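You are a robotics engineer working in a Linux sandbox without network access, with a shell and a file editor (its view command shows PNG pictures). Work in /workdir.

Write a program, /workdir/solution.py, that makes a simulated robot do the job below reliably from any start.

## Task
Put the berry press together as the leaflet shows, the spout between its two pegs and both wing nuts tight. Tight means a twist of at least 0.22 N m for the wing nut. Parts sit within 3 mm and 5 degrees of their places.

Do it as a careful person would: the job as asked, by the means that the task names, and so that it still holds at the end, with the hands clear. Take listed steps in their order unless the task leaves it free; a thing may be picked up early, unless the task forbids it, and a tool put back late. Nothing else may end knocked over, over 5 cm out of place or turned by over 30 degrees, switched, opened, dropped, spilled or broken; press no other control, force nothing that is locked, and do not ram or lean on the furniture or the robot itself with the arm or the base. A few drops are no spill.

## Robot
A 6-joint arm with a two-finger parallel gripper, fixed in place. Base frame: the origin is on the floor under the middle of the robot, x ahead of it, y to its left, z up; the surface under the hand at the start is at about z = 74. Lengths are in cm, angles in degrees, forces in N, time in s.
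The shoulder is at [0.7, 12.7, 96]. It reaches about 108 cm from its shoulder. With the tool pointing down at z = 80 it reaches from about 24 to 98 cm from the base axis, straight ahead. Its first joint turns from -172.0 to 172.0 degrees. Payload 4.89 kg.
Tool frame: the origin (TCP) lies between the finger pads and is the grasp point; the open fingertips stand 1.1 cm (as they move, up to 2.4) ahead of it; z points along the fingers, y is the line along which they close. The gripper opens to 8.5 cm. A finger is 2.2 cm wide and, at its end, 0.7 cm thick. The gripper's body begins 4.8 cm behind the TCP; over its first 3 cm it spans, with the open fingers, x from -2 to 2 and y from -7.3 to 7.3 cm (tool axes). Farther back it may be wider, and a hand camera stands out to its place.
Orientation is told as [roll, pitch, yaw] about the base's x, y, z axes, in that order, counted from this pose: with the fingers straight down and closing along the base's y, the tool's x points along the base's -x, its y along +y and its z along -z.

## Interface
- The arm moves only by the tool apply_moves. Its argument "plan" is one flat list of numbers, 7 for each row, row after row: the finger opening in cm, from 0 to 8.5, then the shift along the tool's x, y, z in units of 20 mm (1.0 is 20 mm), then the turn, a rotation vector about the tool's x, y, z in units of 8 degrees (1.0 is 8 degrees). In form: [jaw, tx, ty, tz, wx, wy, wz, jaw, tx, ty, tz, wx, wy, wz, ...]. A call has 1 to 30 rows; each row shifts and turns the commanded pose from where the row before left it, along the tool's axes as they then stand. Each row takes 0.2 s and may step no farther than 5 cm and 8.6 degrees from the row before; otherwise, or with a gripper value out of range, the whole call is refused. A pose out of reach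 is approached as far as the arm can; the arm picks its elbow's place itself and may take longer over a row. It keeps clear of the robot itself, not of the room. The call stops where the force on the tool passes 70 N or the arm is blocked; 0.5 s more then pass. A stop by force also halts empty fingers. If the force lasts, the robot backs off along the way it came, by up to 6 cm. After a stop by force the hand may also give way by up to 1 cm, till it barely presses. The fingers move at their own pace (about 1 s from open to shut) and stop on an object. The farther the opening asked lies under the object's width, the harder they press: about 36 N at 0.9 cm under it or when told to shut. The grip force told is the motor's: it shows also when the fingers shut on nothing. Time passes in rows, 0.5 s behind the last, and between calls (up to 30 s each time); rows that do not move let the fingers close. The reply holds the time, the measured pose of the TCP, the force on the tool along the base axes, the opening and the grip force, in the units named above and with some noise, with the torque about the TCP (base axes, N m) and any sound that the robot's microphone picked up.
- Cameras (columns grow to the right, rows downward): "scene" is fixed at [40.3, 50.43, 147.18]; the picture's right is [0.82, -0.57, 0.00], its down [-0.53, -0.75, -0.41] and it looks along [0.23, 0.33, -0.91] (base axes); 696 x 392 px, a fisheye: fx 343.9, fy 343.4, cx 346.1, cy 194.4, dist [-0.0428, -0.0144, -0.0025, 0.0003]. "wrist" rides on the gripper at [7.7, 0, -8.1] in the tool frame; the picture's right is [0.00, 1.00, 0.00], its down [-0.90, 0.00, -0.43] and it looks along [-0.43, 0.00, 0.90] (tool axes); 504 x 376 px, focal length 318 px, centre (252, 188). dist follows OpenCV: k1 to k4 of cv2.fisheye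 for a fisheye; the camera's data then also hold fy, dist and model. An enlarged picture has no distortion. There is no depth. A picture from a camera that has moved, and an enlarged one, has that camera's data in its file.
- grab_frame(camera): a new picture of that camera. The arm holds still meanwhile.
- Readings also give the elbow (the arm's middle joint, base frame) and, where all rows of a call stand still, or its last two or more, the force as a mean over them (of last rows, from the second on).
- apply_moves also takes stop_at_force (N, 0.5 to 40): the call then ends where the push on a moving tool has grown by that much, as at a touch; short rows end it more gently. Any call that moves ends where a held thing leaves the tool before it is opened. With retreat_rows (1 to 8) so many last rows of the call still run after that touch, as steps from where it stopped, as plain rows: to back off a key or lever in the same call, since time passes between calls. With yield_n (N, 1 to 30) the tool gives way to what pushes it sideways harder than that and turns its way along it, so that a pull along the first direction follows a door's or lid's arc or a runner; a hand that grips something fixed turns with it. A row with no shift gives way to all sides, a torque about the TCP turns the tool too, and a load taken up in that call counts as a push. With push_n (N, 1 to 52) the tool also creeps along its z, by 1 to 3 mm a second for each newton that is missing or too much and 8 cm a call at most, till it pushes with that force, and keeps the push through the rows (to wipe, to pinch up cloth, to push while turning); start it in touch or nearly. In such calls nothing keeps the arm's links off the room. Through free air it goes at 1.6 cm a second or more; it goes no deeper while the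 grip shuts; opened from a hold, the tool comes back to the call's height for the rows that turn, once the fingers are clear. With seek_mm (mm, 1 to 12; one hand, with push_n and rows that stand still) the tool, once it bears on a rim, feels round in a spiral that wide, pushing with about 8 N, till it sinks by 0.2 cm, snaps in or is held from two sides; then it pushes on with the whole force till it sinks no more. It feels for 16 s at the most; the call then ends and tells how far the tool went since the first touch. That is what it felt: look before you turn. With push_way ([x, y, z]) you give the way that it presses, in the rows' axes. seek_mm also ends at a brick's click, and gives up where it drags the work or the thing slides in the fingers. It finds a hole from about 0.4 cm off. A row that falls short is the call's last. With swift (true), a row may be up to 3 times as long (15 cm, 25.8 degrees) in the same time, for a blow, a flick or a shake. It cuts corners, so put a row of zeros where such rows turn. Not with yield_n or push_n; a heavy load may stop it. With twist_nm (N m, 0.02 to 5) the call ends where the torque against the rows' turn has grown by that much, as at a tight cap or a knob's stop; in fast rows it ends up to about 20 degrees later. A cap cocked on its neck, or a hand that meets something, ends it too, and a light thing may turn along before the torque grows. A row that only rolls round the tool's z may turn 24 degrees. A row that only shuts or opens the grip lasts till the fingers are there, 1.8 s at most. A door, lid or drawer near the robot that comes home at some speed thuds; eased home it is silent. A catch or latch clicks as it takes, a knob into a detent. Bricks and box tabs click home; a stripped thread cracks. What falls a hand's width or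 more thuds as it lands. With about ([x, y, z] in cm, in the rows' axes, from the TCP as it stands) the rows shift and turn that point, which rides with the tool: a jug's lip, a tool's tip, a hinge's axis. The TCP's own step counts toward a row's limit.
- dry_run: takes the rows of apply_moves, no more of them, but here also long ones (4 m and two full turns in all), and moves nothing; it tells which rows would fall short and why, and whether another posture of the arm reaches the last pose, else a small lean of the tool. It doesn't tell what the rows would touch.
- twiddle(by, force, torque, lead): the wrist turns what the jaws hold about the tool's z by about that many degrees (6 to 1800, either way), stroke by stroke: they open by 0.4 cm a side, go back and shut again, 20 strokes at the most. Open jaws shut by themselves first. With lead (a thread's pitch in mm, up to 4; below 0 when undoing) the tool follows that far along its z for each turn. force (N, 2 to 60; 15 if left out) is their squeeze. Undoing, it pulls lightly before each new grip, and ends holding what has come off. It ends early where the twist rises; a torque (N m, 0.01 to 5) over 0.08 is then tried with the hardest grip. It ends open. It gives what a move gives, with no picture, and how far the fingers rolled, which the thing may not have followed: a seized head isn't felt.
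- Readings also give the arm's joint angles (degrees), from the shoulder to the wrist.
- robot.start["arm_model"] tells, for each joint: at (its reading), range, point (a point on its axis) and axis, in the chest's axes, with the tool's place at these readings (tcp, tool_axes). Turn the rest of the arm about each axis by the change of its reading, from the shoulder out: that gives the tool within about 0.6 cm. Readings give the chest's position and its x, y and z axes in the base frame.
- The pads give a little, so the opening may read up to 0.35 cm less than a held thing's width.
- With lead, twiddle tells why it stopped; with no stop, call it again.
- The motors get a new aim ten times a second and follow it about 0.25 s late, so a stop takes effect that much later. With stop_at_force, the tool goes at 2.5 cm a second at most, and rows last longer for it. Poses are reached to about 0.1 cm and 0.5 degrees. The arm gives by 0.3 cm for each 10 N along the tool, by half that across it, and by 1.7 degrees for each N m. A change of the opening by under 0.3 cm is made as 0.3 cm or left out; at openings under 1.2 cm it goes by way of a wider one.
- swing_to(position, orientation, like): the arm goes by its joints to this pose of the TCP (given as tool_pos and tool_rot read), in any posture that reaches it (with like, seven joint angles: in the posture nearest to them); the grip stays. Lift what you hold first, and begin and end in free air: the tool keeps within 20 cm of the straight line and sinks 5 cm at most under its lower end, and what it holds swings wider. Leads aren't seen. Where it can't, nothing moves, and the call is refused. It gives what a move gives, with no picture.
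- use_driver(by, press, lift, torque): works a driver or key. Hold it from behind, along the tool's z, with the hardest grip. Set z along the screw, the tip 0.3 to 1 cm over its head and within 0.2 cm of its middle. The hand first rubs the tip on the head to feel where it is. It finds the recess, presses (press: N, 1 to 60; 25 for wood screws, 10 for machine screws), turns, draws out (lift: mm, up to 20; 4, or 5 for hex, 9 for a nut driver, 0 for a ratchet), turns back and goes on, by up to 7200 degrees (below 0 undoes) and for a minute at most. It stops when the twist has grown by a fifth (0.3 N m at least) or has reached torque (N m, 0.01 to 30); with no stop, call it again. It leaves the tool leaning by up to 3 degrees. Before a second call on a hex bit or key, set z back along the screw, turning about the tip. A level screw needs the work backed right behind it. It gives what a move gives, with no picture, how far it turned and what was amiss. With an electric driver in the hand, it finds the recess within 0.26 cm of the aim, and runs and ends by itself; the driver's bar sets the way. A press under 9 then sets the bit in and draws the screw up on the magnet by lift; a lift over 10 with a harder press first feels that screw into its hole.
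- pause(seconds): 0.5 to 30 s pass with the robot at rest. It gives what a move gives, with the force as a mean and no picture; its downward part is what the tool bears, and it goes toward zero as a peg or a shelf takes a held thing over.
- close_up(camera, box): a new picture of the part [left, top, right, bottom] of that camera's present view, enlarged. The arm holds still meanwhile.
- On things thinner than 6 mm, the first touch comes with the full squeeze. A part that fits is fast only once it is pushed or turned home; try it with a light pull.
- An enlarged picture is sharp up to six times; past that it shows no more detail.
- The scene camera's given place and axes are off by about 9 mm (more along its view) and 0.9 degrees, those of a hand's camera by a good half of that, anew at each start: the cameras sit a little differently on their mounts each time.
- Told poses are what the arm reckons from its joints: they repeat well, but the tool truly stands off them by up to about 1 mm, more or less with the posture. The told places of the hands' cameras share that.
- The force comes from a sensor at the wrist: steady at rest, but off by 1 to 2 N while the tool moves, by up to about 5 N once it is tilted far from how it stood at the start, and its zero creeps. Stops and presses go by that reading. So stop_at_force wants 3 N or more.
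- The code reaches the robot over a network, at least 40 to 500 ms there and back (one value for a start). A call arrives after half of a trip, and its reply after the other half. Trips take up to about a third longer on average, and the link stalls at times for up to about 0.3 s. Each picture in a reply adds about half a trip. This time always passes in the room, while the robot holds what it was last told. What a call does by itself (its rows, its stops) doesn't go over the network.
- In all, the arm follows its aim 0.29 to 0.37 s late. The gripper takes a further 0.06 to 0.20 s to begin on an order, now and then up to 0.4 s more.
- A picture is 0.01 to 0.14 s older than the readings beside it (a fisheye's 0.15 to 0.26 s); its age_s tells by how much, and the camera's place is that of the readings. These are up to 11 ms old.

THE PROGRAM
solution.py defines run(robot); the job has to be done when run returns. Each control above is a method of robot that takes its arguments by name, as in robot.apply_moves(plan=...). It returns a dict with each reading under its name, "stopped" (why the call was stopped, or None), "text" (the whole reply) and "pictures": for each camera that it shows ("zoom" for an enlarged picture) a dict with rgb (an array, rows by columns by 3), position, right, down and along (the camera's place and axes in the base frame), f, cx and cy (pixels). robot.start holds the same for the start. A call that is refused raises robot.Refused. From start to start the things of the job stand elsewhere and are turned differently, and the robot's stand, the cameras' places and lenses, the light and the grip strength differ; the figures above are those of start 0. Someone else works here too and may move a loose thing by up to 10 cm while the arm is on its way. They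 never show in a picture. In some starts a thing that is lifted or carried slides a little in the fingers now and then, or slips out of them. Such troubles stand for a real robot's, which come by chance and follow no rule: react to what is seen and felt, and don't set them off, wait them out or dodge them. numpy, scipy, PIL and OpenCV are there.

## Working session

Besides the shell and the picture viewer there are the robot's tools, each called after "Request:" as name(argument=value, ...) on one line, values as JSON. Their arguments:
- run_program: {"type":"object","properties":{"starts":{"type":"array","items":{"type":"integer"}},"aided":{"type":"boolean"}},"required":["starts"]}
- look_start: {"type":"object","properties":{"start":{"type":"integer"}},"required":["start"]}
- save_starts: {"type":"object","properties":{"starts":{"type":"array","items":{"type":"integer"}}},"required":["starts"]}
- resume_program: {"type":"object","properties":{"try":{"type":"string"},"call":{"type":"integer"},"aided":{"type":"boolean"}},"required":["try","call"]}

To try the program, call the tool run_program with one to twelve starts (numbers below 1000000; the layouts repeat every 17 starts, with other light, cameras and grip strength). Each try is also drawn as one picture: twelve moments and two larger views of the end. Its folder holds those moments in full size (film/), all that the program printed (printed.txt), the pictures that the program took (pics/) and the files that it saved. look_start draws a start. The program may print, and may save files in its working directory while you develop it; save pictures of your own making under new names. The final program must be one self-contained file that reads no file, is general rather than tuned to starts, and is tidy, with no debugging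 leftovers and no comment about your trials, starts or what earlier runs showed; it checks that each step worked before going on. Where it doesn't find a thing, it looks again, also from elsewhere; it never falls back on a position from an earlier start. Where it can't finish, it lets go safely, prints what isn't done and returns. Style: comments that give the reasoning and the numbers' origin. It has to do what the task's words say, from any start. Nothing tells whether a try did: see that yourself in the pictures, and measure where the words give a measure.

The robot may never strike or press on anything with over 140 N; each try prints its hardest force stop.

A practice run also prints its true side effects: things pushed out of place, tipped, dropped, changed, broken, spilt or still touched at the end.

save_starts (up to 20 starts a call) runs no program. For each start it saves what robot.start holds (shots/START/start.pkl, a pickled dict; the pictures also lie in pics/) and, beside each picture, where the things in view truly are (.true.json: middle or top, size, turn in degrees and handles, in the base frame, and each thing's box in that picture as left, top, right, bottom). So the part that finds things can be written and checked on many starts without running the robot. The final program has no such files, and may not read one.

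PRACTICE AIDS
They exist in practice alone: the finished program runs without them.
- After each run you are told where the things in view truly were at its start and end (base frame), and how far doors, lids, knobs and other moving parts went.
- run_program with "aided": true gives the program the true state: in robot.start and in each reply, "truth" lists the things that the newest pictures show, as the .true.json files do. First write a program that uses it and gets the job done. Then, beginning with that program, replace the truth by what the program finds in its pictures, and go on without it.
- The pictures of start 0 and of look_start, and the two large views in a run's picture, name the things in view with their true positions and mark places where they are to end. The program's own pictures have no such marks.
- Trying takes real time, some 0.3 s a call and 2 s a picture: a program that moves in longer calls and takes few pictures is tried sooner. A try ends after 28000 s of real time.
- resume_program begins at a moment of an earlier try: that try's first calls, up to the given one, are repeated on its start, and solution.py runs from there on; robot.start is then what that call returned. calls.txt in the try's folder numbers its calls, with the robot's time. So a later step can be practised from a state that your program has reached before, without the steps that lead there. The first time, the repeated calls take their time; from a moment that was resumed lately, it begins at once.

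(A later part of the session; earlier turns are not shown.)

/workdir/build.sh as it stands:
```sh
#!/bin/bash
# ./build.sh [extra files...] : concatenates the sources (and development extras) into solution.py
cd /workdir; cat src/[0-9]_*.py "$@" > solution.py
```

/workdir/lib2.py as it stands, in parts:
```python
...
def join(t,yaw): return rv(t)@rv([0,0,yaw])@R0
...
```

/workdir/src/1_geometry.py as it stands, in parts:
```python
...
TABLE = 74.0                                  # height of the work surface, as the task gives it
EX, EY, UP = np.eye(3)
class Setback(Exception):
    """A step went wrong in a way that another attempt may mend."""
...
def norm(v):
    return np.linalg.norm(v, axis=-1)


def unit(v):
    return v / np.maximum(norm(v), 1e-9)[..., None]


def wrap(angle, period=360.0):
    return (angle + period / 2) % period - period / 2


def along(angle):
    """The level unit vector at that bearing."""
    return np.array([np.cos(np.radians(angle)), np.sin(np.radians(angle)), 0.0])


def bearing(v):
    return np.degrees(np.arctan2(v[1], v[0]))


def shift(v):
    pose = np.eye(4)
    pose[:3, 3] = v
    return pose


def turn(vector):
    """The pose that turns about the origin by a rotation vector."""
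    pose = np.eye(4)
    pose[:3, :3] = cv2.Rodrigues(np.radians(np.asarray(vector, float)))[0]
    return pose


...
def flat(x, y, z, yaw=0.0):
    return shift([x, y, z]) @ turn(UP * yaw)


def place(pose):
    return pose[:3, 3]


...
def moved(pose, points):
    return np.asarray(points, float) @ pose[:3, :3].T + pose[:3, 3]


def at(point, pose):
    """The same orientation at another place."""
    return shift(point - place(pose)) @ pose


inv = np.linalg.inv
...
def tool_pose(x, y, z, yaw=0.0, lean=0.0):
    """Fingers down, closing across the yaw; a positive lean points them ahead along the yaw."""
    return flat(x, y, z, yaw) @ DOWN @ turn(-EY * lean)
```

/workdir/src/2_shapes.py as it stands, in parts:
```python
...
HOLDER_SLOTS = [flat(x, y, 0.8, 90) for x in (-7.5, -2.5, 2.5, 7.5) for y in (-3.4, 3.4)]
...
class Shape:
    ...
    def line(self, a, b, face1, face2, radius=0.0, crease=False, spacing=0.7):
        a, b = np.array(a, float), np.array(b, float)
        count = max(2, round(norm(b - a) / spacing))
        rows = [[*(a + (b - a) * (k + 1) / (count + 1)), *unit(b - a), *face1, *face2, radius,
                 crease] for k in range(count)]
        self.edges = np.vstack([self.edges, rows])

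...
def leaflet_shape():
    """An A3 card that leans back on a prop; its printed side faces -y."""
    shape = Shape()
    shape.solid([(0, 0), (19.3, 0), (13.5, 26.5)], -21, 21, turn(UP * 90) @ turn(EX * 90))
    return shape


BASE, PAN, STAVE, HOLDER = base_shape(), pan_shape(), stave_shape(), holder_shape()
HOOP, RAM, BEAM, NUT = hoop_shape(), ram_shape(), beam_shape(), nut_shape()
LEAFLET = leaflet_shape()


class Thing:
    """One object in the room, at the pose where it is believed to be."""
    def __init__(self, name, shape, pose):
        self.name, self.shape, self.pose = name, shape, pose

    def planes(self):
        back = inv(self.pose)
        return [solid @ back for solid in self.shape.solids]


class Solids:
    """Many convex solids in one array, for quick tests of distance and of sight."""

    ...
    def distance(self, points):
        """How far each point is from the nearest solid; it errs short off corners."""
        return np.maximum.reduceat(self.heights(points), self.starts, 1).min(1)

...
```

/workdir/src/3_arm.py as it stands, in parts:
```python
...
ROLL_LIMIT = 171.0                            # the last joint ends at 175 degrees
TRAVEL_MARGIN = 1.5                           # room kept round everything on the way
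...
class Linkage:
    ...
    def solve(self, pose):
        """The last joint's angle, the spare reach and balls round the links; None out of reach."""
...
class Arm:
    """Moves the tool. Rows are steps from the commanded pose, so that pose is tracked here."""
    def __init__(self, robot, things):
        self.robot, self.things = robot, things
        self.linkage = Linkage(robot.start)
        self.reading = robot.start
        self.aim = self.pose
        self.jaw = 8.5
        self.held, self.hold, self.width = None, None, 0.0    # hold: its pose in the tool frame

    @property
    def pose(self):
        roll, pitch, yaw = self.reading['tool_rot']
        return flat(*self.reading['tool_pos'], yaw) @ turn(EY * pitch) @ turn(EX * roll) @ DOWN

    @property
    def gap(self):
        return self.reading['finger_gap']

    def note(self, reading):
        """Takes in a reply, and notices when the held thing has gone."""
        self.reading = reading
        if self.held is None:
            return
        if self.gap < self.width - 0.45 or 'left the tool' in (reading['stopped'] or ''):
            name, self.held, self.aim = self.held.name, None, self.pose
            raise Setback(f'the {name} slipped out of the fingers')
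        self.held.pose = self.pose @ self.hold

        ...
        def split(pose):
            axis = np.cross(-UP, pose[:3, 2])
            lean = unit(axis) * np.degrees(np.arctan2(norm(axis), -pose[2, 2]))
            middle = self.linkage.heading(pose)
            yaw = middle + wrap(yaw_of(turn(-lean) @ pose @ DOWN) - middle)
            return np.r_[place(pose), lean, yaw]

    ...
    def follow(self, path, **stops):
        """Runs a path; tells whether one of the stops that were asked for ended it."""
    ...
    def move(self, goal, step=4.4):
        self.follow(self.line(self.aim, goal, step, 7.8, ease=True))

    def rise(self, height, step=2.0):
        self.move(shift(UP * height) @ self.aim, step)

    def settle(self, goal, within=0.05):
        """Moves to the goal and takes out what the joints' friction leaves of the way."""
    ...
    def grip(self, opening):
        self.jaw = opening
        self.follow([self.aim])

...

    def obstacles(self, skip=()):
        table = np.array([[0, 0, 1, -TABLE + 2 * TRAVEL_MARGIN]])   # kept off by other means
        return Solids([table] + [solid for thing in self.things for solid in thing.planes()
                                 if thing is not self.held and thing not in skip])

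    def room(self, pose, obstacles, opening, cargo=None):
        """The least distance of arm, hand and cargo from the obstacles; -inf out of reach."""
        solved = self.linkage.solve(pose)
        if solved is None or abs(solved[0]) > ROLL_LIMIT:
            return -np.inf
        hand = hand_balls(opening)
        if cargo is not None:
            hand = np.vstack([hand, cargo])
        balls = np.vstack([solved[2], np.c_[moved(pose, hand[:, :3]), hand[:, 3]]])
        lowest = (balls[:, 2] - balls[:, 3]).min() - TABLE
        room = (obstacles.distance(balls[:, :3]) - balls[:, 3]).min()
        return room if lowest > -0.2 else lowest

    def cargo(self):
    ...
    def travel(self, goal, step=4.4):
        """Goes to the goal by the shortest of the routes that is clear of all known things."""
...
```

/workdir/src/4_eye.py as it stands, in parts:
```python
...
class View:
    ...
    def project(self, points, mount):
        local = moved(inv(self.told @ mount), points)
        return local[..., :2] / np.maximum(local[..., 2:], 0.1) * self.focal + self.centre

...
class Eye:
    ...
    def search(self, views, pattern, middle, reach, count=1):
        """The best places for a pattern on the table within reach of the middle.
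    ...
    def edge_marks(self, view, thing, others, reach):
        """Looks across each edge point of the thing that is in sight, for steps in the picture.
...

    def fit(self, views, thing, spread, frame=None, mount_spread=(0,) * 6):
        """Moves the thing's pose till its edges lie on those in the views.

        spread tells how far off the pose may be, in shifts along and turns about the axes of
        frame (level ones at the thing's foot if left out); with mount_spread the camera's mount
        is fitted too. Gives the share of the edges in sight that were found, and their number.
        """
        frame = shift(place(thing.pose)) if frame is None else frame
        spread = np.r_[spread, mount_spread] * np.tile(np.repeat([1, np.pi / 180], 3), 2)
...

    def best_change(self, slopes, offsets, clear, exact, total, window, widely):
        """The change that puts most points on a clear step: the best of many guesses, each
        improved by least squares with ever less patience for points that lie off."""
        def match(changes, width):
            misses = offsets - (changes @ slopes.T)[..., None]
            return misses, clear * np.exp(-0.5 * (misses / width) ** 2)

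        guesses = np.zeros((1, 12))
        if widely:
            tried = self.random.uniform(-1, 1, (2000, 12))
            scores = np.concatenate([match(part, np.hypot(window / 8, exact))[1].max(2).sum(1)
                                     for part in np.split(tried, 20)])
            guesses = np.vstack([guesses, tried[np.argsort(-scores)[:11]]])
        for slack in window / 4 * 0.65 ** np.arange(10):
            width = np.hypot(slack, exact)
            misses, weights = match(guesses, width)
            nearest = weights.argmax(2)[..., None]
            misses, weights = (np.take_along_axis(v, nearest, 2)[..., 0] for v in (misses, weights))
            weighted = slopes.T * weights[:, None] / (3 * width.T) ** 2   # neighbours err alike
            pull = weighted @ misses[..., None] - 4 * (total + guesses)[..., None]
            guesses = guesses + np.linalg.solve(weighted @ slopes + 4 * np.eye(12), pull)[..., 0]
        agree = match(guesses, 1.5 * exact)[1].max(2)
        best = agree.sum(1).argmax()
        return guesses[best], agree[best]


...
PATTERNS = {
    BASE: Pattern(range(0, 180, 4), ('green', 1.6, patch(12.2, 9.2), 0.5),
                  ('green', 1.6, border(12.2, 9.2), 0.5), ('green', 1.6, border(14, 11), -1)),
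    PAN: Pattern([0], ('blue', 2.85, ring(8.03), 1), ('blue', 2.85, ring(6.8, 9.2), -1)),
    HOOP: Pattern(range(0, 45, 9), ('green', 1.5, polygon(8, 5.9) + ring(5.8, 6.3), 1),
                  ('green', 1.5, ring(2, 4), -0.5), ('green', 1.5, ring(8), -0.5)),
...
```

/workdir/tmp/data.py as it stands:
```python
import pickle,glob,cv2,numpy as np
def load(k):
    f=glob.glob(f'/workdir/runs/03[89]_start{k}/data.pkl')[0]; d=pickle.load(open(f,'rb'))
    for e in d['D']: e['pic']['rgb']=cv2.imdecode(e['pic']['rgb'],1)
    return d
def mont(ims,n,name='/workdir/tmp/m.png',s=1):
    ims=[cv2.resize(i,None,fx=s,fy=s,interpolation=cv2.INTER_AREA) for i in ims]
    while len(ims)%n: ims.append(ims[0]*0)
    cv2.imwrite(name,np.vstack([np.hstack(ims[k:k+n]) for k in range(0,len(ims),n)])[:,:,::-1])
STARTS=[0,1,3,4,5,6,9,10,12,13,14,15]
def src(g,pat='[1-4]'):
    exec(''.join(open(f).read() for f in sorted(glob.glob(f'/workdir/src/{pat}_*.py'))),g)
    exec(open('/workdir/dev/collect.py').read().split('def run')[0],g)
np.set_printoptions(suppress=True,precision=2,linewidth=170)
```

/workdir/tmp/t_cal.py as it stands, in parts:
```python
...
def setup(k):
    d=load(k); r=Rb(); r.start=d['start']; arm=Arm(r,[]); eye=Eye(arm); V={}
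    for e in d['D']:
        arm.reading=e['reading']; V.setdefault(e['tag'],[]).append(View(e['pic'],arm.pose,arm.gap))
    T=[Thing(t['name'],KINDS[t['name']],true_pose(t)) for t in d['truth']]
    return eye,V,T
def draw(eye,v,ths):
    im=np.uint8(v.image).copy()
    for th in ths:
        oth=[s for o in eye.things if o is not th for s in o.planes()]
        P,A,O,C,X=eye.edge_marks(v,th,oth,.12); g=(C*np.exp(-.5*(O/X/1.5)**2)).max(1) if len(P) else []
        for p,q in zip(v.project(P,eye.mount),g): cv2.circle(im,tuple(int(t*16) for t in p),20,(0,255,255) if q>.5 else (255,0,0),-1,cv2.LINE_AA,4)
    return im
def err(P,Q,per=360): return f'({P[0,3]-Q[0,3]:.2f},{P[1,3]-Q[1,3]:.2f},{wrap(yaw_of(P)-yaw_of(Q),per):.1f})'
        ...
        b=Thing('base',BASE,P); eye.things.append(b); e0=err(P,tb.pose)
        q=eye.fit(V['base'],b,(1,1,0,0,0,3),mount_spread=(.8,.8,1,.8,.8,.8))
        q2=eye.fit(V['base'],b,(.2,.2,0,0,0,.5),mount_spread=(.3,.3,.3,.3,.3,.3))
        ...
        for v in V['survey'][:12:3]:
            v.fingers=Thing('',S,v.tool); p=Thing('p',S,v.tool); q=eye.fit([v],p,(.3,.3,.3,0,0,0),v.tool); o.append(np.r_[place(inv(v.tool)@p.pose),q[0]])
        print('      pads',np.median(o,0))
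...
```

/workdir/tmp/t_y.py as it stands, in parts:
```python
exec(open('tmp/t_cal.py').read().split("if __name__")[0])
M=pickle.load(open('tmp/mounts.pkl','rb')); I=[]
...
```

```bash
cd /workdir; n=$(wc -l < lib2.py); for r in 024 025 026 027 035; do echo "=== $r"; awk '/^def run/{f=1} f' runs/${r}_start0/solution.py | cut -c1-200 | head -48; done; head -12 runs/024_start0/printed.txt | cut -c1-200
```

```text
=== 024
def run(robot):
    a=Arm(robot); a.jaw=1.6
    a.go(a.cp+Z*2); a.go(B+Z*95,down(Bw+90),jaw=5.5); fine(a,B+Z*92,a.cR); a.go(B+Z*88.4,step=1); show=Show(a)
    for k in (90,180,135,45):
        fine(a,B+Z*88.4,down(Bw+k))
        for j in (7.0,7.4,7.8,8.2) if k==90 else (7.8,):
            grip(a,j); show(f'open {k} {j} {a.last["finger_gap"]} {a.last["grasp_force"]}')
        a.snap(f'o{k}'); grip(a,5.5)
    a.go(a.cp+Z*8); st(a,a.snap('w1'))
=== 025
def run(robot):
    a=Arm(robot); a.jaw=0
    p=B+dirv(Bw-90)*6; R=down(Bw+180)
    fine(a,p+Z*93.5,R); show=Show(a)
    a.go(p+Z*90.5,step=4,hold=2); show(f'down')
    grip(a,1.7); show('open')
    a.go(a.cp+Z*3,step=1); st(a,a.snap('w1')); 
=== 026
def run(robot):
    a=Arm(robot); a.jaw=1.6
    a.go(a.cp+Z*2); a.go(B+Z*95,down(Bw+90),jaw=6); fine(a,B+Z*92,a.cR); a.go(B+Z*88.4,step=1); show=Show(a)
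    for k in (90,135,180,45,90,180,135,45):
        a.go(B+Z*88.4,down(Bw+k))
        grip(a,8.2); show(f'open {k} {a.last["finger_gap"]} {a.last["grasp_force"]}')
        grip(a,6); st(a)
    a.go(a.cp+Z*8); robot.pause(seconds=20); st(a,a.snap('w1'))
=== 027
def run(robot):
    a=Arm(robot); a.jaw=0
    R=down(Bw+180)
    for k,R in ((180,down(Bw+180)),(0,down(Bw))):
        p=B+dirv(Bw+k)*5.9
        over(a,p+Z*91.5,R,99); show=Show(a)
        a.go(p+Z*89.6,step=.3,hold=2); show('press'); a.go(p+Z*92); show('up')
    a.go(a.cp+Z*4); a.go(B+Z*95,down(Bw+90),jaw=6); fine(a,B+Z*92,a.cR); a.go(B+Z*88.4,step=1); show=Show(a)
    for dx in (0,-.15,-.3,-.45,-.6):
        a.go(B+Z*88.4+dirv(Bw)*dx)
        grip(a,8.2); show(f'open {dx} {a.last["finger_gap"]} {a.last["grasp_force"]}')
        grip(a,6); st(a)
=== 035
def run(robot):
    a=Arm(robot); a.jaw=0
    def roll(deg,dz=0,jaw=0,n=None,hold=0,**kw):
        n=n or int(np.ceil(abs(deg)/22))
        a.last=robot.apply_moves(plan=[jaw,0,0,dz/2/n,0,0,deg/8/n]*n+[jaw,0,0,0,0,0,0]*hold,**kw)
    def nut(t=0):
        r=robot.grab_frame(camera='wrist')
        for t_ in r['truth']:
            if t_['name'] in('wing nut','press beam','berry press base') and t_['centre'][2]>80: print('    ',t_['name'],t_['centre'],t_['yaw'],t_['tilt'],end='')
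        print()
    def jaw(j): a.last=robot.apply_moves(plan=[j,0,0,0,0,0,0])
    nut(); grip(a,4); a.sync(); a.go(a.cp+Z*7)
    N=np.array([90.7,5.1,0]); R=down(18)
    a.go([80,10,103],R,jaw=3.6); a.go(N+Z*82); fine(a,N+Z*76.8,R); a.snap('n_open'); grip(a,0); say(a,'nut'); a.snap('n_shut')
    a.go(N+Z*82); a.go([80,10,102]); truth(a,'wing nut','n0')
    p=B-10.4*dirv(Bw); R=down(80)
    a.go(p+Z*102,R); fine(a,p+Z*99.4,R); say(a,'over'); truth(a,'wing nut','n1')
    touch(a,4,5); say(a,'down'); truth(a,'wing nut','n2'); print(a.last['joint angles'])
    for i in range(11):
        roll(180,.075,n=10,twist_nm=.15); say(a,'turn %d'%i)
        if a.last['stopped']: break
        jaw(6); roll(-180,a.p[2]-max(96.0,96.8-.08*i),jaw=6); jaw(0)
    nut()
    for i in range(4):
        roll(180,.075,n=30,twist_nm=.10); say(a,'slow %d'%i); nut()
        if a.last['stopped']: break
        jaw(6); roll(-180,a.p[2]-96,jaw=6); jaw(0)
    for i in range(14):
        roll(4,hold=3); say(a,'step')
        if abs(a.last['ft_torque'][2])>.45: break
    nut()
open 90 7.0 7.04 0.2 p [ 0.02  0.02 88.39] F [ 0.7 -0.  -0.6] M [0.01 0.08 0.  ] 
      -135:-0.08/1 -180:-0.18/2 -1:-0.12/2 -45:0.01/0 -89:0.05/0 135:-0.01/1 45:-0.22/3 89:0.01/0 hoop(0.35,0.05,87.2 w-45 t0)
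open 90 7.4 7.43 0.0 p [ 0.02  0.02 88.39] F [ 0.8 -0.1 -0.4] M [0.02 0.09 0.  ] 
      -0:-0.05/1 -135:-0.08/1 -180:-0.04/1 -45:0.01/0 -89:0.05/0 135:-0.01/0 45:-0.22/3 89:0.01/0 hoop(0.21,0.05,87.2 w-45 t0)
open 90 7.8 7.8 0.0 p [ 0.03  0.02 88.39] F [ 1.3 -0.1 -0.4] M [ 0.03  0.08 -0.01] 
      -135:0.02/0 -180:-0.04/0 -1:0.02/0 -45:0.01/0 -89:0.05/0 135:-0.01/0 45:-0.02/0 89:0.01/0 hoop(0.07,0.05,87.2 w-45 t0)
open 90 8.2 8.16 0.1 p [ 0.    0.03 88.35] F [ 0.4 -0.1 -2.1] M [0.   0.07 0.  ] 
      -0:0.09/0 -135:0.02/0 -179:0.03/0 -45:0.01/0 -89:0.05/0 135:-0.01/0 45:-0.02/0 89:0.01/0 hoop(0.07,0.05,87.2 w-45 t1)
open 180 7.8 7.8 0.0 p [ 0.02  0.01 88.38] F [ 0.5 -0.4 -0.8] M [ 0.06  0.08 -0.02] 
      -0:0.09/0 -135:-0.08/1 -180:-0.04/1 -45:0.01/0 -89:0.05/0 135:-0.01/0 45:-0.02/0 89:0.01/0 hoop(0.21,0.05,87.2 w-45 t0)
open 135 7.8 7.76 0.0 p [ 0.03  0.02 88.39] F [ 0.5  0.5 -0.9] M [ 0.01 -0.   -0.03] 
      -0:0.09/0 -135:0.02/0 -180:-0.04/1 -45:0.01/0 -89:0.05/0 135:-0.11/1 45:-0.02/0 89:0.01/0 hoop(0.21,-0.09,87.2 w-46 t0)
```

```bash
cd /workdir; grep -n "LEAFLET\|def leaflet" -A1 src/2_shapes.py src/4_eye.py | head -30
python3 - <<'E'
import pickle
d=pickle.load(open('/workdir/runs/038_start0/data.pkl','rb'))
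for t in d['truth'][:3]+d['truth'][-2:]: print(t)
print({k:v for k,v in d['D'][0]['reading'].items()})
E
```

```text
src/2_shapes.py:171:def leaflet_shape():
src/2_shapes.py-172-    """An A3 card that leans back on a prop; its printed side faces -y."""
--
src/2_shapes.py:180:LEAFLET = leaflet_shape()
src/2_shapes.py-181-
--
src/4_eye.py:265:    LEAFLET: Pattern(range(0, 360, 4),        # a white card with three dark drawings on it
src/4_eye.py-266-                     ('white', 4.6, [p for x in (-18, 0, 18) for p in patch(2.5, 0.5, x, 2.3)], 0.6),
{'name': 'juice pan', 'centre': [73.4, 20.1, 75.4], 'size': [16.6, 20.2, 2.8], 'yaw': -43.0, 'tilt': 0, 'foot_top_z': [74.0, 76.8]}
{'name': 'press stave', 'centre': [22.8, 50.7, 80.3], 'size': [3.8, 1.0, 11.0], 'yaw': 36.0, 'tilt': 0, 'foot_top_z': [74.8, 85.8]}
{'name': 'press stave', 'centre': [25.8, 46.7, 80.3], 'size': [3.8, 1.0, 11.0], 'yaw': 36.0, 'tilt': 0, 'foot_top_z': [74.8, 85.8]}
{'name': 'berry press base', 'centre': [58.7, 39.6, 84.8], 'size': [25.0, 19.0, 21.6], 'yaw': -45.0, 'tilt': 0, 'foot_top_z': [74.0, 95.6]}
{'name': 'leaflet', 'centre': [84.8, 52.8, 87.3], 'size': [42.0, 19.3, 26.5], 'yaw': -40.0, 'tilt': 0, 'foot_top_z': [74.0, 100.5]}
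{'stopped': None, 'text': "time_s: 6.3\ntool_pos: [12.4, 46.34, 117.93]\ntool_rot: [-0.2, -0.1, 74.7]\nft_force: [0.7, -0.2, -0.2]\nft_torque: [0.03, 0.1, 0.02]\nfinger_gap: 8.53\ngrasp_force: 0.1\njoint angles: [65.6, -5.7, 0.0, 90.1, 84.5, 90.2, -9.1]\nelbow: [3.61, -3.6, 138.29]\njoints allow a turn about the tool's z of: [180.0, -160.0]\nchest position: [0.0, 0.02, 96.02]\nchest axes: [[1.0, 0.0, 0.0], [0.0, 1.0, 0.0], [0.0, 0.0, 1.0]]", 'time_s': 6.3, 'tool_pos': [12.4, 46.34, 117.93], 'tool_rot': [-0.2, -0.1, 74.7], 'ft_force': [0.7, -0.2, -0.2], 'ft_torque': [0.03, 0.1, 0.02], 'finger_gap': 8.53, 'grasp_force': 0.1, 'joint angles': [65.6, -5.7, 0.0, 90.1, 84.5, 90.2, -9.1], 'elbow': [3.61, -3.6, 138.29], "joints allow a turn about the tool's z of": [180.0, -160.0], 'chest position': [0.0, 0.02, 96.02], 'chest axes': [[1.0, 0.0, 0.0], [0.0, 1.0, 0.0], [0.0, 0.0, 1.0]]}
```

```bash
cd /workdir; cat > dev/exp.py <<'E'
KINDS={'juice pan':PAN,'press stave':STAVE,'basket hoop':HOOP,'press ram':RAM,'press beam':BEAM,'wing nut':NUT,'berry press base':BASE,'stave holder':HOLDER}
def run(robot):
    things=[]; arm=Arm(robot,things)
    def truth(name): return [t for t in robot.grab_frame(camera='wrist')['truth'] if t['name']==name]
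    arm.move(at(np.r_[place(arm.aim)[:2],115],arm.aim)); h=None
    for a in (-15,15,45,-45):
        arm.travel(tool_pose(*(along(a)*55)[:2],118,a,10))
        for t in robot.grab_frame(camera='wrist')['truth']:
            if t['name'] in KINDS: things.append(Thing(t['name'],KINDS[t['name']],flat(*t['centre'][:2],t['foot_top_z'][0],t['yaw'])))
            if t['name']=='basket hoop': h=t
    arm.grip(7)
    def st(tag):
        r=arm.reading; print(tag,r['tool_pos'],r['finger_gap'],r['grasp_force'],r['ft_force'],[(t['centre'],t['tilt'],t['yaw']) for t in truth('basket hoop')])
    for z in (76.9,76.6,76.3,75.9):
        h=truth('basket hoop')[0] if z<76.8 else h
        c=h['centre']; yaw=bearing(c)+wrap(h['yaw']-bearing(c),45)
        arm.travel(tool_pose(c[0],c[1],82,yaw)); arm.settle(tool_pose(c[0],c[1],z,yaw))
        arm.grip(8.5); arm.follow([arm.aim]*3); st(f'open {z}')
        arm.rise(1.5,.5); st('lifted'); robot.pause(seconds=5); st('later')
        arm.rise(-1.5,.5); arm.grip(7); arm.rise(5)
E
./build.sh dev/exp.py
```

```text
(no output)
```

Request:
run_program(starts=[4], aided=true)

```text
start 4: the program ran to its end; ended at 127 s after 81 calls; force stops 0; side effects: none; picture: runs/040_start4/film.png
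truly, at the start (base frame, cm): juice pan middle [52.6, -61.3, 75.4], turned -92.0 degrees; press stave middle [58.5, -6.5, 80.3], turned -2.0 degrees; press stave middle [58.3, -11.5, 80.3], turned -2.0 degrees; press stave middle [58.2, -16.5, 80.3], turned -2.0 degrees; press stave middle [58.0, -21.5, 80.3], turned -2.0 degrees; press stave middle [65.3, -6.7, 80.3], turned -2.0 degrees; press stave middle [65.1, -11.7, 80.3], turned -2.0 degrees; press stave middle [65.0, -16.7, 80.3], turned -2.0 degrees; press stave middle [64.8, -21.7, 80.3], turned -2.0 degrees; basket hoop middle [88.5, -13.4, 75.1], turned 96.0 degrees; press ram middle [46.8, 7.0, 80.0], turned -147.0 degrees; press beam middle [50.5, -77.0, 75.1], turned -7.0 degrees; wing nut middle [33.1, -71.4, 75.2], turned 19.0 degrees; wing nut middle [49.0, -87.3, 75.2], turned 154.0 degrees
truly, at the end (base frame, cm): juice pan middle [52.6, -61.3, 75.4], turned -92.0 degrees; press stave middle [58.5, -6.5, 80.3], turned -2.0 degrees; press stave middle [58.3, -11.5, 80.3], turned -2.0 degrees; press stave middle [58.2, -16.5, 80.3], turned -2.0 degrees; press stave middle [58.0, -21.5, 80.3], turned -2.0 degrees; press stave middle [65.3, -6.7, 80.3], turned -2.0 degrees; press stave middle [65.1, -11.7, 80.3], turned -2.0 degrees; press stave middle [65.0, -16.7, 80.3], turned -2.0 degrees; press stave middle [64.8, -21.7, 80.3], turned -2.0 degrees; basket hoop middle [88.7, -13.9, 75.1], turned 96.0 degrees; press ram middle [46.8, 7.0, 80.0], turned -147.0 degrees; press beam middle [50.5, -77.0, 75.1], turned -7.0 degrees; wing nut middle [33.1, -71.4, 75.2], turned 19.0 degrees; wing nut middle [49.0, -87.3, 75.2], turned 154.0 degrees; stave holder middle [61.6, -14.1, 75.4], turned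 -92.0 degrees; leaflet middle [88.2, -48.7, 87.3], turned -103.0 degrees
open 76.9 [88.44, -13.37, 76.86] 8.53 0.0 [0.1, 0.2, 0.9] [([88.5, -13.4, 75.1], 0, 96.0)]
lifted [88.42, -13.38, 78.37] 8.53 0.1 [0.7, -0.3, 0.4] [([88.5, -13.4, 75.1], 0, 96.0)]
later [88.42, -13.38, 78.37] 8.53 0.1 [0.7, -0.3, 0.4] [([88.5, -13.4, 75.1], 0, 96.0)]
open 76.6 [88.55, -13.42, 76.68] 8.53 0.0 [0.6, 0.1, 2.8] [([88.6, -13.4, 75.1], 0, 96.0)]
lifted [88.57, -13.4, 78.08] 8.53 0.0 [0.3, -0.9, 0.6] [([88.6, -13.5, 75.1], 0, 96.0)]
later [88.57, -13.4, 78.08] 8.53 0.0 [0.3, -0.9, 0.6] [([88.6, -13.5, 75.1], 0, 96.0)]
open 76.3 [88.55, -13.93, 76.29] 8.48 0.1 [-0.3, 0.1, -0.4] [([88.7, -13.9, 75.3], 0, 96.0)]
lifted [88.56, -13.92, 77.75] 8.48 0.0 [-0.3, -0.2, -1.1] [([88.7, -13.9, 76.7], 0, 96.0)]
later [88.56, -13.92, 77.75] 8.48 0.0 [-0.3, -0.2, -1.1] [([88.7, -13.9, 76.7], 0, 96.0)]
open 75.9 [88.69, -13.93, 75.9] 8.48 0.0 [0.2, 0.1, -0.8] [([88.7, -13.9, 75.2], 0, 96.0)]
lifted [88.7, -13.93, 77.41] 8.48 0.1 [0.7, 0.0, -1.0] [([88.7, -13.9, 76.8], 0, 96.0)]
later [88.7, -13.93, 77.41] 8.48 0.1 [0.7, 0.0, -1.0] [([88.7, -13.9, 76.8], 0, 96.0)]
```

```bash
cd /workdir
python3 - <<'E'
s=open('src/2_shapes.py').read()
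s=s.replace('''-21, 21, turn(UP * 90) @ turn(EX * 90))
    return shape''','''-21, 21, turn(UP * 90) @ turn(EX * 90))
    top = np.array([0, 13.5, 26.5])
    front = np.cross(EX, unit(top))
    for s, height in ((-1, 0), (1, 1)):
        shape.line(s * 21 * EX, s * 21 * EX + top, front, s * EX, crease=True, spacing=1.5)
        shape.line(top * height - 21 * EX, top * height + 21 * EX, front, s * unit(top),
                   crease=True, spacing=1.5)
    return shape''')
s=s.replace('''        self.name, self.shape, self.pose = name, shape, pose

''','''        self.name, self.shape, self.pose = name, shape, pose

    def points(self):
        return moved(self.pose, self.shape.edges[:, :3])

    def middle(self):
        return (self.points().min(0) + self.points().max(0)) / 2

''')
open('src/2_shapes.py','w').write(s)

s=open('src/3_arm.py').read()
s=s.replace('''    def obstacles(self, skip=()):
        table = np.array([[0, 0, 1, -TABLE + 2 * TRAVEL_MARGIN]])   # kept off by other means
''','''    def obstacles(self, skip=(), floor=TABLE):
        table = np.array([[0, 0, 1, -floor]])
''')
s=s.replace('''        """The least distance of arm, hand and cargo from the obstacles; -inf out of reach."""
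        solved = self.linkage.solve(pose)
        if solved is None or abs(solved[0]) > ROLL_LIMIT:
            return -np.inf
''','''        """The least distance of arm, hand and cargo from the obstacles; -inf out of reach."""
        solved = self.linkage.solve(pose)
        if solved is None or abs(solved[0]) > ROLL_LIMIT:
            return -np.inf
''')
s=s.replace('''        lowest = (balls[:, 2] - balls[:, 3]).min() - TABLE
        room = (obstacles.distance(balls[:, :3]) - balls[:, 3]).min()
        return room if lowest > -0.2 else lowest
''','''        if (balls[:, 2] - balls[:, 3]).min() < TABLE - 0.1:
            return -np.inf
        return (obstacles.distance(balls[:, :3]) - balls[:, 3]).min()

    def ease(self, pose):
        """0 to 1: how far a pose is from the end of the reach (6 cm) and of the roll (25 deg)."""
        roll, spare, _ = self.linkage.solve(pose)
        return min(1, spare / 6, (ROLL_LIMIT - abs(roll)) / 25)
''')
s=s.replace('''    def note(self, reading):''','''    @property
    def roll(self):
        return self.reading['joint angles'][-1]

    def note(self, reading):''')
s=s.replace('''            name, self.held, self.aim = self.held.name, None, self.pose
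            raise Setback(f'the {name} slipped out of the fingers')''','''            name, self.held, self.aim = self.held.name, None, self.pose
            raise Setback(f'the {name} slipped out of the fingers')''')
open('src/3_arm.py','w').write(s)

s=open('src/4_eye.py').read()
a=s.index('    def fit(self'); b=s.index('    def best_change')
s=s[:a]+'''    def fit(self, views, group, spread, frame=None, mount_spread=(0,) * 6):
        """Moves a group of things as one till their edges lie on those in the views.

        spread tells how far off the pose may be, in shifts along and turns about the axes of
        frame (level ones at the first thing's foot if left out); with mount_spread the camera's
        mount is fitted too. Gives the share of the edges in sight that were found.
        """
        frame = shift(place(group[0].pose)) if frame is None else frame
        spread = np.r_[spread, mount_spread] * np.tile(np.repeat([1, np.pi / 180], 3), 2)
        others = [[solid for other in self.things if other is not thing for solid in other.planes()]
                  for thing in group]
        lever = np.percentile(norm(group[0].points() - place(frame)), 80)
        reach = max(spread[:3]) + lever * max(spread[3:6]) + max(spread[6:9]) + 40 * max(spread[9:])
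        total = np.zeros(12)                  # in units of the spread
        for stage, window in enumerate((reach, min(reach, 0.25), 0.12)):
            found = []
            for view, (thing, hiding) in product(views, zip(group, others)):
                points, across, *marks = self.edge_marks(view, thing, hiding, window)
                camera = view.told @ self.mount
                slopes = [sign * v @ axes[:3, :3] for sign, axes in ((1, frame), (-1, camera))
                          for v in (across, np.cross(points - place(axes), across))]
                found.append([np.hstack(slopes) * spread, *marks])
            found = [np.vstack(column) for column in zip(*found)]
            if len(found[0]) < 12:
                return 0.0
            change, agree = self.best_change(*found, total, window, stage == 0)
            total += change
            change = change * spread
            step = frame @ shift(change[:3]) @ turn(np.degrees(change[3:6])) @ inv(frame)
            for thing in group:
                thing.pose = step @ thing.pose
            self.mount = self.mount @ shift(change[6:9]) @ turn(np.degrees(change[9:]))
        return agree.mean()

    def best_fit(self, views, thing, starts, spread, frame=None):
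        """Fits from several starting poses, and the best of these once more, closely."""
        results = []
        for thing.pose in starts:
            results.append((self.fit(views, [thing], spread, frame), thing.pose))
        thing.pose = max(results, key=lambda result: result[0])[1]
        return self.fit(views, [thing], np.array(spread) / 3, frame)

'''+s[b:]
open('src/4_eye.py','w').write(s)
for f in ('tmp/t_cal.py',):
    s=open(f).read()
    s=s.replace("eye.fit(V['base'],b,","eye.fit(V['base'],[b],").replace("q=eye.fit([v],p,(.3,.3,.3,0,0,0),v.tool); o.append(np.r_[place(inv(v.tool)@p.pose),q[0]])","q=eye.fit([v],[p],(.3,.3,.3,0,0,0),v.tool); o.append(np.r_[place(inv(v.tool)@p.pose),q])")
    open(f,'w').write(s)
E
cat > tmp/t_parts.py <<'E'
exec(open('tmp/t_cal.py').read().split("if __name__")[0])
M=pickle.load(open('tmp/mounts.pkl','rb')); I=[]
N={'pan':(PAN,360,range(0,360,15),10),'hoop':(HOOP,45,range(0,45,9),6),'ram':(RAM,1e-3,[0],0),'beam':(BEAM,180,[0],4),'nut':(NUT,180,range(0,180,20),14),'holder':(HOLDER,180,[0],5),'leaflet':(LEAFLET,360,[0],6)}
for name in sys.argv[1:]:
  S,per,turns,sp=N[name]
  for k in STARTS:
    eye,V,T=setup(k); eye.mount=M[k]; eye.things+=[t for t in T if t.shape is not S]; t0=time.time()
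    tr=[t for t in T if t.shape is S]; out=f'{name} {k:2d} '
    if S is LEAFLET:
        th=Thing(name,S,eye.search(V['survey'],PATTERNS[S],[35,0],95)[0][1]); q=eye.best_fit(V['survey'],th,[th.pose],(2,2,0,0,0,sp)); out+=f'{q:.2f}'+err(th.pose,tr[0].pose)
    for w,z in zip(V.get(name+'_wide',[]),V.get(name,[])):
        t=min(tr,key=lambda t:norm(z.project(place(t.pose),eye.mount)-[252,188]))
        s,P=eye.search([w],PATTERNS[S],place(t.pose)+[1,1,0],4)[0]
        th=Thing(name,S,P); q=eye.best_fit([z],th,[P@turn(UP*a) for a in turns] if S is not BEAM else [P@shift(EX*a) for a in(-1.2,0,1.2)],(.8,.8,0,0,0,sp))
        out+=f' | {s:.2f} {norm(place(P)-place(t.pose)):.1f} {q:.2f}'+err(th.pose,t.pose,per)
    print(out,f'{time.time()-t0:.1f}s')
E
(python3 tmp/t_parts.py pan hoop leaflet > tmp/o1.txt 2>&1 &) ; python3 tmp/t_parts.py beam nut holder 2>&1; sleep 20; cat tmp/o1.txt
```

```text
beam  0  | 0.88 0.5 0.90(0.04,-0.04,-0.2) | 0.85 0.6 0.86(0.00,0.03,-0.2) 0.4s
beam  1  | 0.89 0.0 0.92(-0.02,-0.02,0.1) | 0.81 0.9 0.86(0.03,-0.00,0.1) 0.4s
beam  3  | 0.90 0.5 0.92(0.09,0.01,0.1) | 0.79 3.1 0.54(0.22,1.59,0.0) 0.4s
beam  4  | 0.90 0.0 0.91(0.09,0.01,0.3) | 0.83 1.7 0.90(0.11,0.02,0.4) 0.4s
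beam  5  | 0.89 0.6 0.93(-0.01,0.01,0.3) | 0.85 0.6 0.87(-0.02,0.05,0.3) 0.4s
beam  6  | 0.89 0.6 0.92(0.05,0.03,-0.2) | 0.84 0.6 0.87(0.04,0.03,-0.1) 0.4s
beam  9  | 0.90 0.0 0.94(-0.12,-0.01,-0.5) | 0.89 0.0 0.88(-0.06,-0.02,-0.4) 0.4s
beam 10  | 0.90 0.6 0.93(0.04,-0.01,0.6) | 0.89 0.5 0.88(0.06,-0.06,0.6) 0.4s
beam 12  | 0.86 0.5 0.88(-0.01,0.03,0.4) | 0.82 0.9 0.84(0.03,0.05,0.4) 0.4s
beam 13  | 0.90 0.5 0.90(-0.01,0.02,0.4) 0.2s
beam 14  | 0.90 0.5 0.92(0.09,-0.08,0.7) | 0.86 1.2 0.87(0.07,-0.05,0.6) 0.4s
beam 15  | 0.89 0.6 0.92(0.03,0.01,-0.0) | 0.83 1.2 0.82(0.06,0.08,-0.1) 0.4s
nut  0  | 0.65 0.2 0.97(0.01,0.00,-0.3) | 0.71 0.2 0.95(-0.00,-0.02,-0.1) | 0.59 0.2 0.94(0.04,0.01,0.5) | 0.59 0.2 0.94(0.05,0.00,0.6) 1.2s
nut  1  | 0.56 0.2 0.90(-0.01,-0.08,0.4) | 0.61 0.2 0.96(-0.02,-0.05,0.2) | 0.54 0.2 0.94(0.01,-0.02,0.5) | 0.65 0.2 0.89(0.04,-0.00,0.4) 1.2s
nut  3  | 0.61 0.2 0.94(0.06,0.03,-0.2) | 0.62 0.2 0.94(0.09,0.02,-0.1) | 0.65 0.2 0.91(0.03,0.01,0.2) 0.9s
nut  4  | 0.57 0.2 0.94(0.08,0.10,0.4) | 0.54 0.2 0.87(0.08,0.08,0.2) | 0.57 0.2 0.94(0.04,0.10,0.2) 0.9s
nut  5  | 0.50 0.2 0.96(-0.01,-0.00,0.8) | 0.55 0.2 0.95(-0.05,-0.02,0.7) | 0.69 0.2 0.96(-0.01,0.05,0.1) | 0.59 0.2 0.92(-0.01,0.05,0.3) 1.2s
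nut  6  | 0.70 0.2 0.96(0.05,0.00,0.5) | 0.64 0.2 0.93(0.05,0.02,0.8) | 0.65 0.2 0.94(-0.04,0.01,-0.1) | 0.68 0.2 0.93(0.00,-0.03,-0.4) 1.2s
nut  9  | 0.60 0.2 0.93(-0.10,0.01,-0.2) | 0.67 0.3 0.94(-0.14,-0.02,0.6) | 0.63 0.2 0.91(-0.10,-0.02,0.4) 0.9s
nut 10  | 0.54 0.2 0.95(-0.00,-0.02,0.3) | 0.65 0.2 0.93(-0.00,-0.04,0.4) | 0.62 0.2 0.92(0.02,-0.02,0.4) | 0.84 0.3 0.93(-0.02,-0.10,0.4) 1.2s
nut 12  | 0.53 0.2 0.93(0.02,0.08,-0.1) | 0.60 0.2 0.95(-0.03,0.07,-0.0) | 0.55 0.3 0.94(-0.05,-0.00,-0.5) | 0.76 0.2 0.95(-0.07,0.03,-0.4) 1.2s
nut 13  | 0.59 0.2 0.95(0.02,0.02,0.5) | 0.80 0.2 0.95(-0.01,0.01,0.7) | 0.78 0.2 0.93(-0.02,-0.00,0.6) 0.9s
nut 14  | 0.60 0.2 0.96(0.07,-0.05,-0.3) | 0.70 0.2 0.95(0.06,-0.03,-0.2) | 0.76 0.2 0.93(-0.00,0.02,-0.4) 0.9s
nut 15  | 0.65 0.2 0.95(0.07,0.03,0.4) | 0.74 0.2 0.91(0.07,0.06,0.5) | 0.57 0.2 0.94(0.09,0.01,0.4) | 0.72 0.2 0.94(0.06,0.02,0.5) 1.2s
holder  0  | 0.70 0.3 0.92(0.19,0.16,0.5) | 0.50 0.6 0.00(-0.15,0.55,2.0) 0.2s
holder  1  0.0s
holder  3  | 0.69 0.3 0.98(0.07,0.09,-0.4) | 0.58 0.6 0.00(-0.15,0.55,-1.0) 0.2s
holder  4  | 0.65 0.2 0.96(0.07,-0.07,0.5) | 0.61 0.8 0.73(0.35,0.38,-1.2) 0.2s
holder  5  | 0.67 0.2 0.92(-0.03,0.20,0.6) | 0.56 0.5 0.00(-0.50,0.20,2.0) 0.2s
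holder  6  | 0.68 0.3 0.88(0.17,0.12,0.4) | 0.55 0.6 0.99(-0.10,0.48,0.3) 0.2s
holder  9  | 0.67 0.3 0.89(0.19,-0.04,-0.5) | 0.63 0.3 0.97(-0.05,-0.06,-0.5) 0.2s
holder 10  | 0.62 0.6 0.75(0.40,-0.10,0.3) | 0.59 0.6 0.67(-0.11,0.50,-0.5) 0.2s
holder 12  | 0.68 0.2 0.99(0.02,-0.01,0.5) | 0.58 0.6 0.00(0.20,0.55,0.0) 0.2s
holder 13  | 0.66 0.3 0.99(0.03,0.11,0.3) | 0.56 0.2 0.60(-0.18,0.18,-1.6) 0.2s
holder 14  | 0.67 0.3 0.75(0.23,0.18,0.8) | 0.58 0.7 0.92(-0.24,0.23,0.3) 0.2s
holder 15  | 0.65 0.6 0.71(0.43,-0.02,0.4) | 0.54 0.7 0.00(-0.50,0.55,-1.0) 0.1s
```

```bash
cd /workdir; cat tmp/o1.txt; cat > tmp/t_y.py <<'E'
exec(open('tmp/t_cal.py').read().split("if __name__")[0])
M=pickle.load(open('tmp/mounts.pkl','rb')); I=[]
for k in STARTS:
    eye,V,T=setup(k); eye.mount=M[k]; t=[t for t in T if t.shape is HOLDER][0]; out=f'{k}'
    for w,z in zip(V.get('holder_wide',[]),V.get('holder',[])):
        s,P=eye.search([w],PATTERNS[HOLDER],place(t.pose)+[1,1,0],4)[0]
        G=[Thing('h',HOLDER,P)]+[Thing('s',STAVE,P@q) for q in HOLDER_SLOTS]; eye.things[:]=G
        q=eye.fit([z],G,(1,1,0,0,0,4));q=eye.fit([z],G,(.3,.3,0,0,0,1)); out+=f' | {q:.2f}'+err(G[0].pose,t.pose,180)
        if k in(4,10): I.append(draw(eye,z,G))
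        out+=' '+' '.join(f'{eye.fit([z],[g],(.2,.2,0,0,0,2)):.2f}'[1:] for g in G[1:])
    print(out)
mont(I,4)
E
python3 tmp/t_y.py
```

```text
pan  0  | 0.83 0.1 0.90(0.06,0.01,0.3) | 0.83 0.1 0.90(0.03,0.02,0.2) 2.4s
pan  1  | 0.82 0.1 0.85(-0.01,-0.01,0.2) | 0.85 0.1 0.82(0.01,-0.00,-0.0) 2.3s
pan  3  | 0.79 0.1 0.91(0.04,0.02,0.1) | 0.81 0.1 0.88(0.02,0.02,0.1) 2.2s
pan  4  | 0.83 0.1 0.88(0.04,0.08,0.2) | 0.87 0.1 0.90(0.04,0.07,0.1) 2.2s
pan  5  | 0.81 0.1 0.89(-0.02,0.07,0.4) | 0.81 0.1 0.89(-0.00,0.08,0.2) 2.3s
pan  6  | 0.81 0.1 0.89(-0.03,0.03,-0.1) | 0.83 0.1 0.90(-0.02,0.03,-0.2) 2.3s
pan  9  | 0.66 0.1 0.89(-0.09,-0.09,-0.1) 1.1s
pan 10  | 0.83 0.1 0.89(0.02,0.02,0.5) | 0.83 0.1 0.87(0.04,0.00,0.3) 2.3s
pan 12  | 0.79 0.1 0.87(0.06,0.02,0.1) | 0.80 0.1 0.87(0.04,-0.04,-0.2) 2.2s
pan 13  | 0.81 0.1 0.89(0.05,0.01,0.3) | 0.82 0.1 0.91(0.03,0.01,0.2) 2.3s
pan 14  | 0.82 0.1 0.87(0.06,0.03,-0.0) 1.1s
pan 15  | 0.80 0.1 0.89(0.12,0.02,0.4) | 0.82 0.1 0.87(0.08,0.05,0.1) 2.2s
hoop  0  | 0.86 0.3 0.84(0.08,0.08,0.5) | 0.79 0.2 0.84(0.05,0.06,0.5) 0.3s
hoop  1  | 0.87 0.2 0.81(-0.00,-0.05,0.4) | 0.85 0.2 0.84(-0.04,-0.03,0.4) 0.3s
hoop  3  | 0.86 0.3 0.85(0.04,0.05,0.3) | 0.81 0.2 0.84(0.02,0.04,0.4) 0.3s
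hoop  4  | 0.87 0.2 0.89(0.08,0.00,-0.2) | 0.88 0.3 0.91(0.04,0.02,-0.2) 0.3s
hoop  5  | 0.85 0.3 0.87(-0.05,0.03,0.1) | 0.76 0.2 0.74(-0.07,0.04,0.0) 0.3s
hoop  6  | 0.87 0.3 0.87(-0.02,0.00,0.4) | 0.86 0.2 0.85(-0.06,0.00,0.3) 0.3s
hoop  9  | 0.89 0.2 0.85(-0.03,-0.10,-0.5) | 0.87 0.3 0.85(-0.02,-0.07,-0.5) 0.3s
hoop 10  | 0.87 0.3 0.84(0.05,-0.02,0.2) | 0.81 0.2 0.84(0.02,-0.04,0.1) 0.3s
hoop 12  | 0.85 0.2 0.80(0.01,-0.02,0.5) | 0.80 0.2 0.71(0.00,-0.04,0.4) 0.3s
hoop 13  | 0.86 0.3 0.85(-0.00,-0.08,0.6) | 0.84 0.2 0.86(-0.02,-0.05,0.6) 0.3s
hoop 14  | 0.86 0.3 0.83(0.06,-0.01,0.6) | 0.76 0.3 0.76(0.05,-0.01,0.5) 0.3s
hoop 15  | 0.86 0.3 0.87(0.01,0.12,-0.1) | 0.80 0.2 0.74(-0.03,0.10,-0.2) 0.3s
leaflet  0 0.85(0.20,0.35,0.2) 0.9s
leaflet  1 0.81(0.28,0.11,-0.3) 0.9s
leaflet  3 0.78(0.42,0.40,-0.1) 0.9s
leaflet  4 0.83(0.38,0.06,0.2) 0.9s
leaflet  5 0.68(0.13,0.48,-0.1) 1.0s
leaflet  6 0.71(0.18,0.42,0.3) 0.9s
leaflet  9 0.75(0.16,0.09,-0.3) 0.9s
leaflet 10 0.75(0.21,0.47,0.0) 0.9s
leaflet 12 0.75(0.41,0.14,0.0) 1.0s
leaflet 13 0.74(0.26,0.33,0.5) 0.9s
leaflet 14 0.74(0.32,0.52,0.1) 0.9s
leaflet 15 0.78(0.29,0.35,0.2) 0.9s
0 | 0.89(0.05,0.04,0.6) .96 .92 .95 .92 .92 .90 .95 .97 | 0.91(0.02,0.03,0.5) .99 .00 .93 .95 .91 .92 .85 .89
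1
3 | 0.89(0.05,0.08,-0.4) .96 .83 .89 .96 .95 .91 .87 .95 | 0.86(0.01,0.09,-0.5) .00 .89 .87 .87 .90 .92 .90 .93
4 | 0.89(0.07,-0.04,0.6) .97 .95 .97 .89 .97 .80 .94 .90 | 0.90(0.03,-0.02,0.6) .93 .00 .92 .88 .98 .84 .94 .93
5 | 0.87(-0.08,0.08,0.6) .98 .94 .92 .85 .96 .94 .93 .92 | 0.90(-0.04,0.07,0.6) .95 .92 .94 .94 .96 .94 .98 .91
6 | 0.89(-0.00,0.01,0.3) .98 .94 .92 .87 .95 .90 .92 .97 | 0.89(0.03,0.02,0.4) .96 .95 .97 .96 .94 .92 .78 .88
9 | 0.89(-0.03,-0.03,-0.5) .97 .95 .90 .94 .92 .91 .86 .93 | 0.85(-0.04,-0.02,-0.6) .90 .85 .93 .87 .97 .78 .95 .85
10 | 0.90(0.02,0.01,0.2) .98 .95 .89 .94 .96 .94 .92 .93 | 0.83(0.00,-0.03,0.3) .88 .90 .93 .85 .90 .74 .96 .79
12 | 0.88(0.02,-0.01,0.5) .93 .97 .82 .94 .98 .92 .80 .94 | 0.84(0.01,-0.01,0.4) .00 .88 .83 .87 .93 .93 .85 .90
13 | 0.91(0.01,-0.04,0.3) .94 .97 .93 .95 .91 .94 .96 .95 | 0.91(0.02,-0.03,0.4) .95 .91 .92 .97 .96 .96 .93 .89
14 | 0.85(0.13,0.03,0.3) .84 .95 .91 .92 .92 .89 .96 .88 | 0.87(0.04,0.08,0.2) .94 .00 .91 .90 .92 .84 .97 .94
15 | 0.86(0.09,0.07,0.3) .99 .93 .94 .90 .96 .96 .93 .89 | 0.86(0.04,0.08,0.2) .87 .00 .90 .86 .95 .86 .98 .94
```

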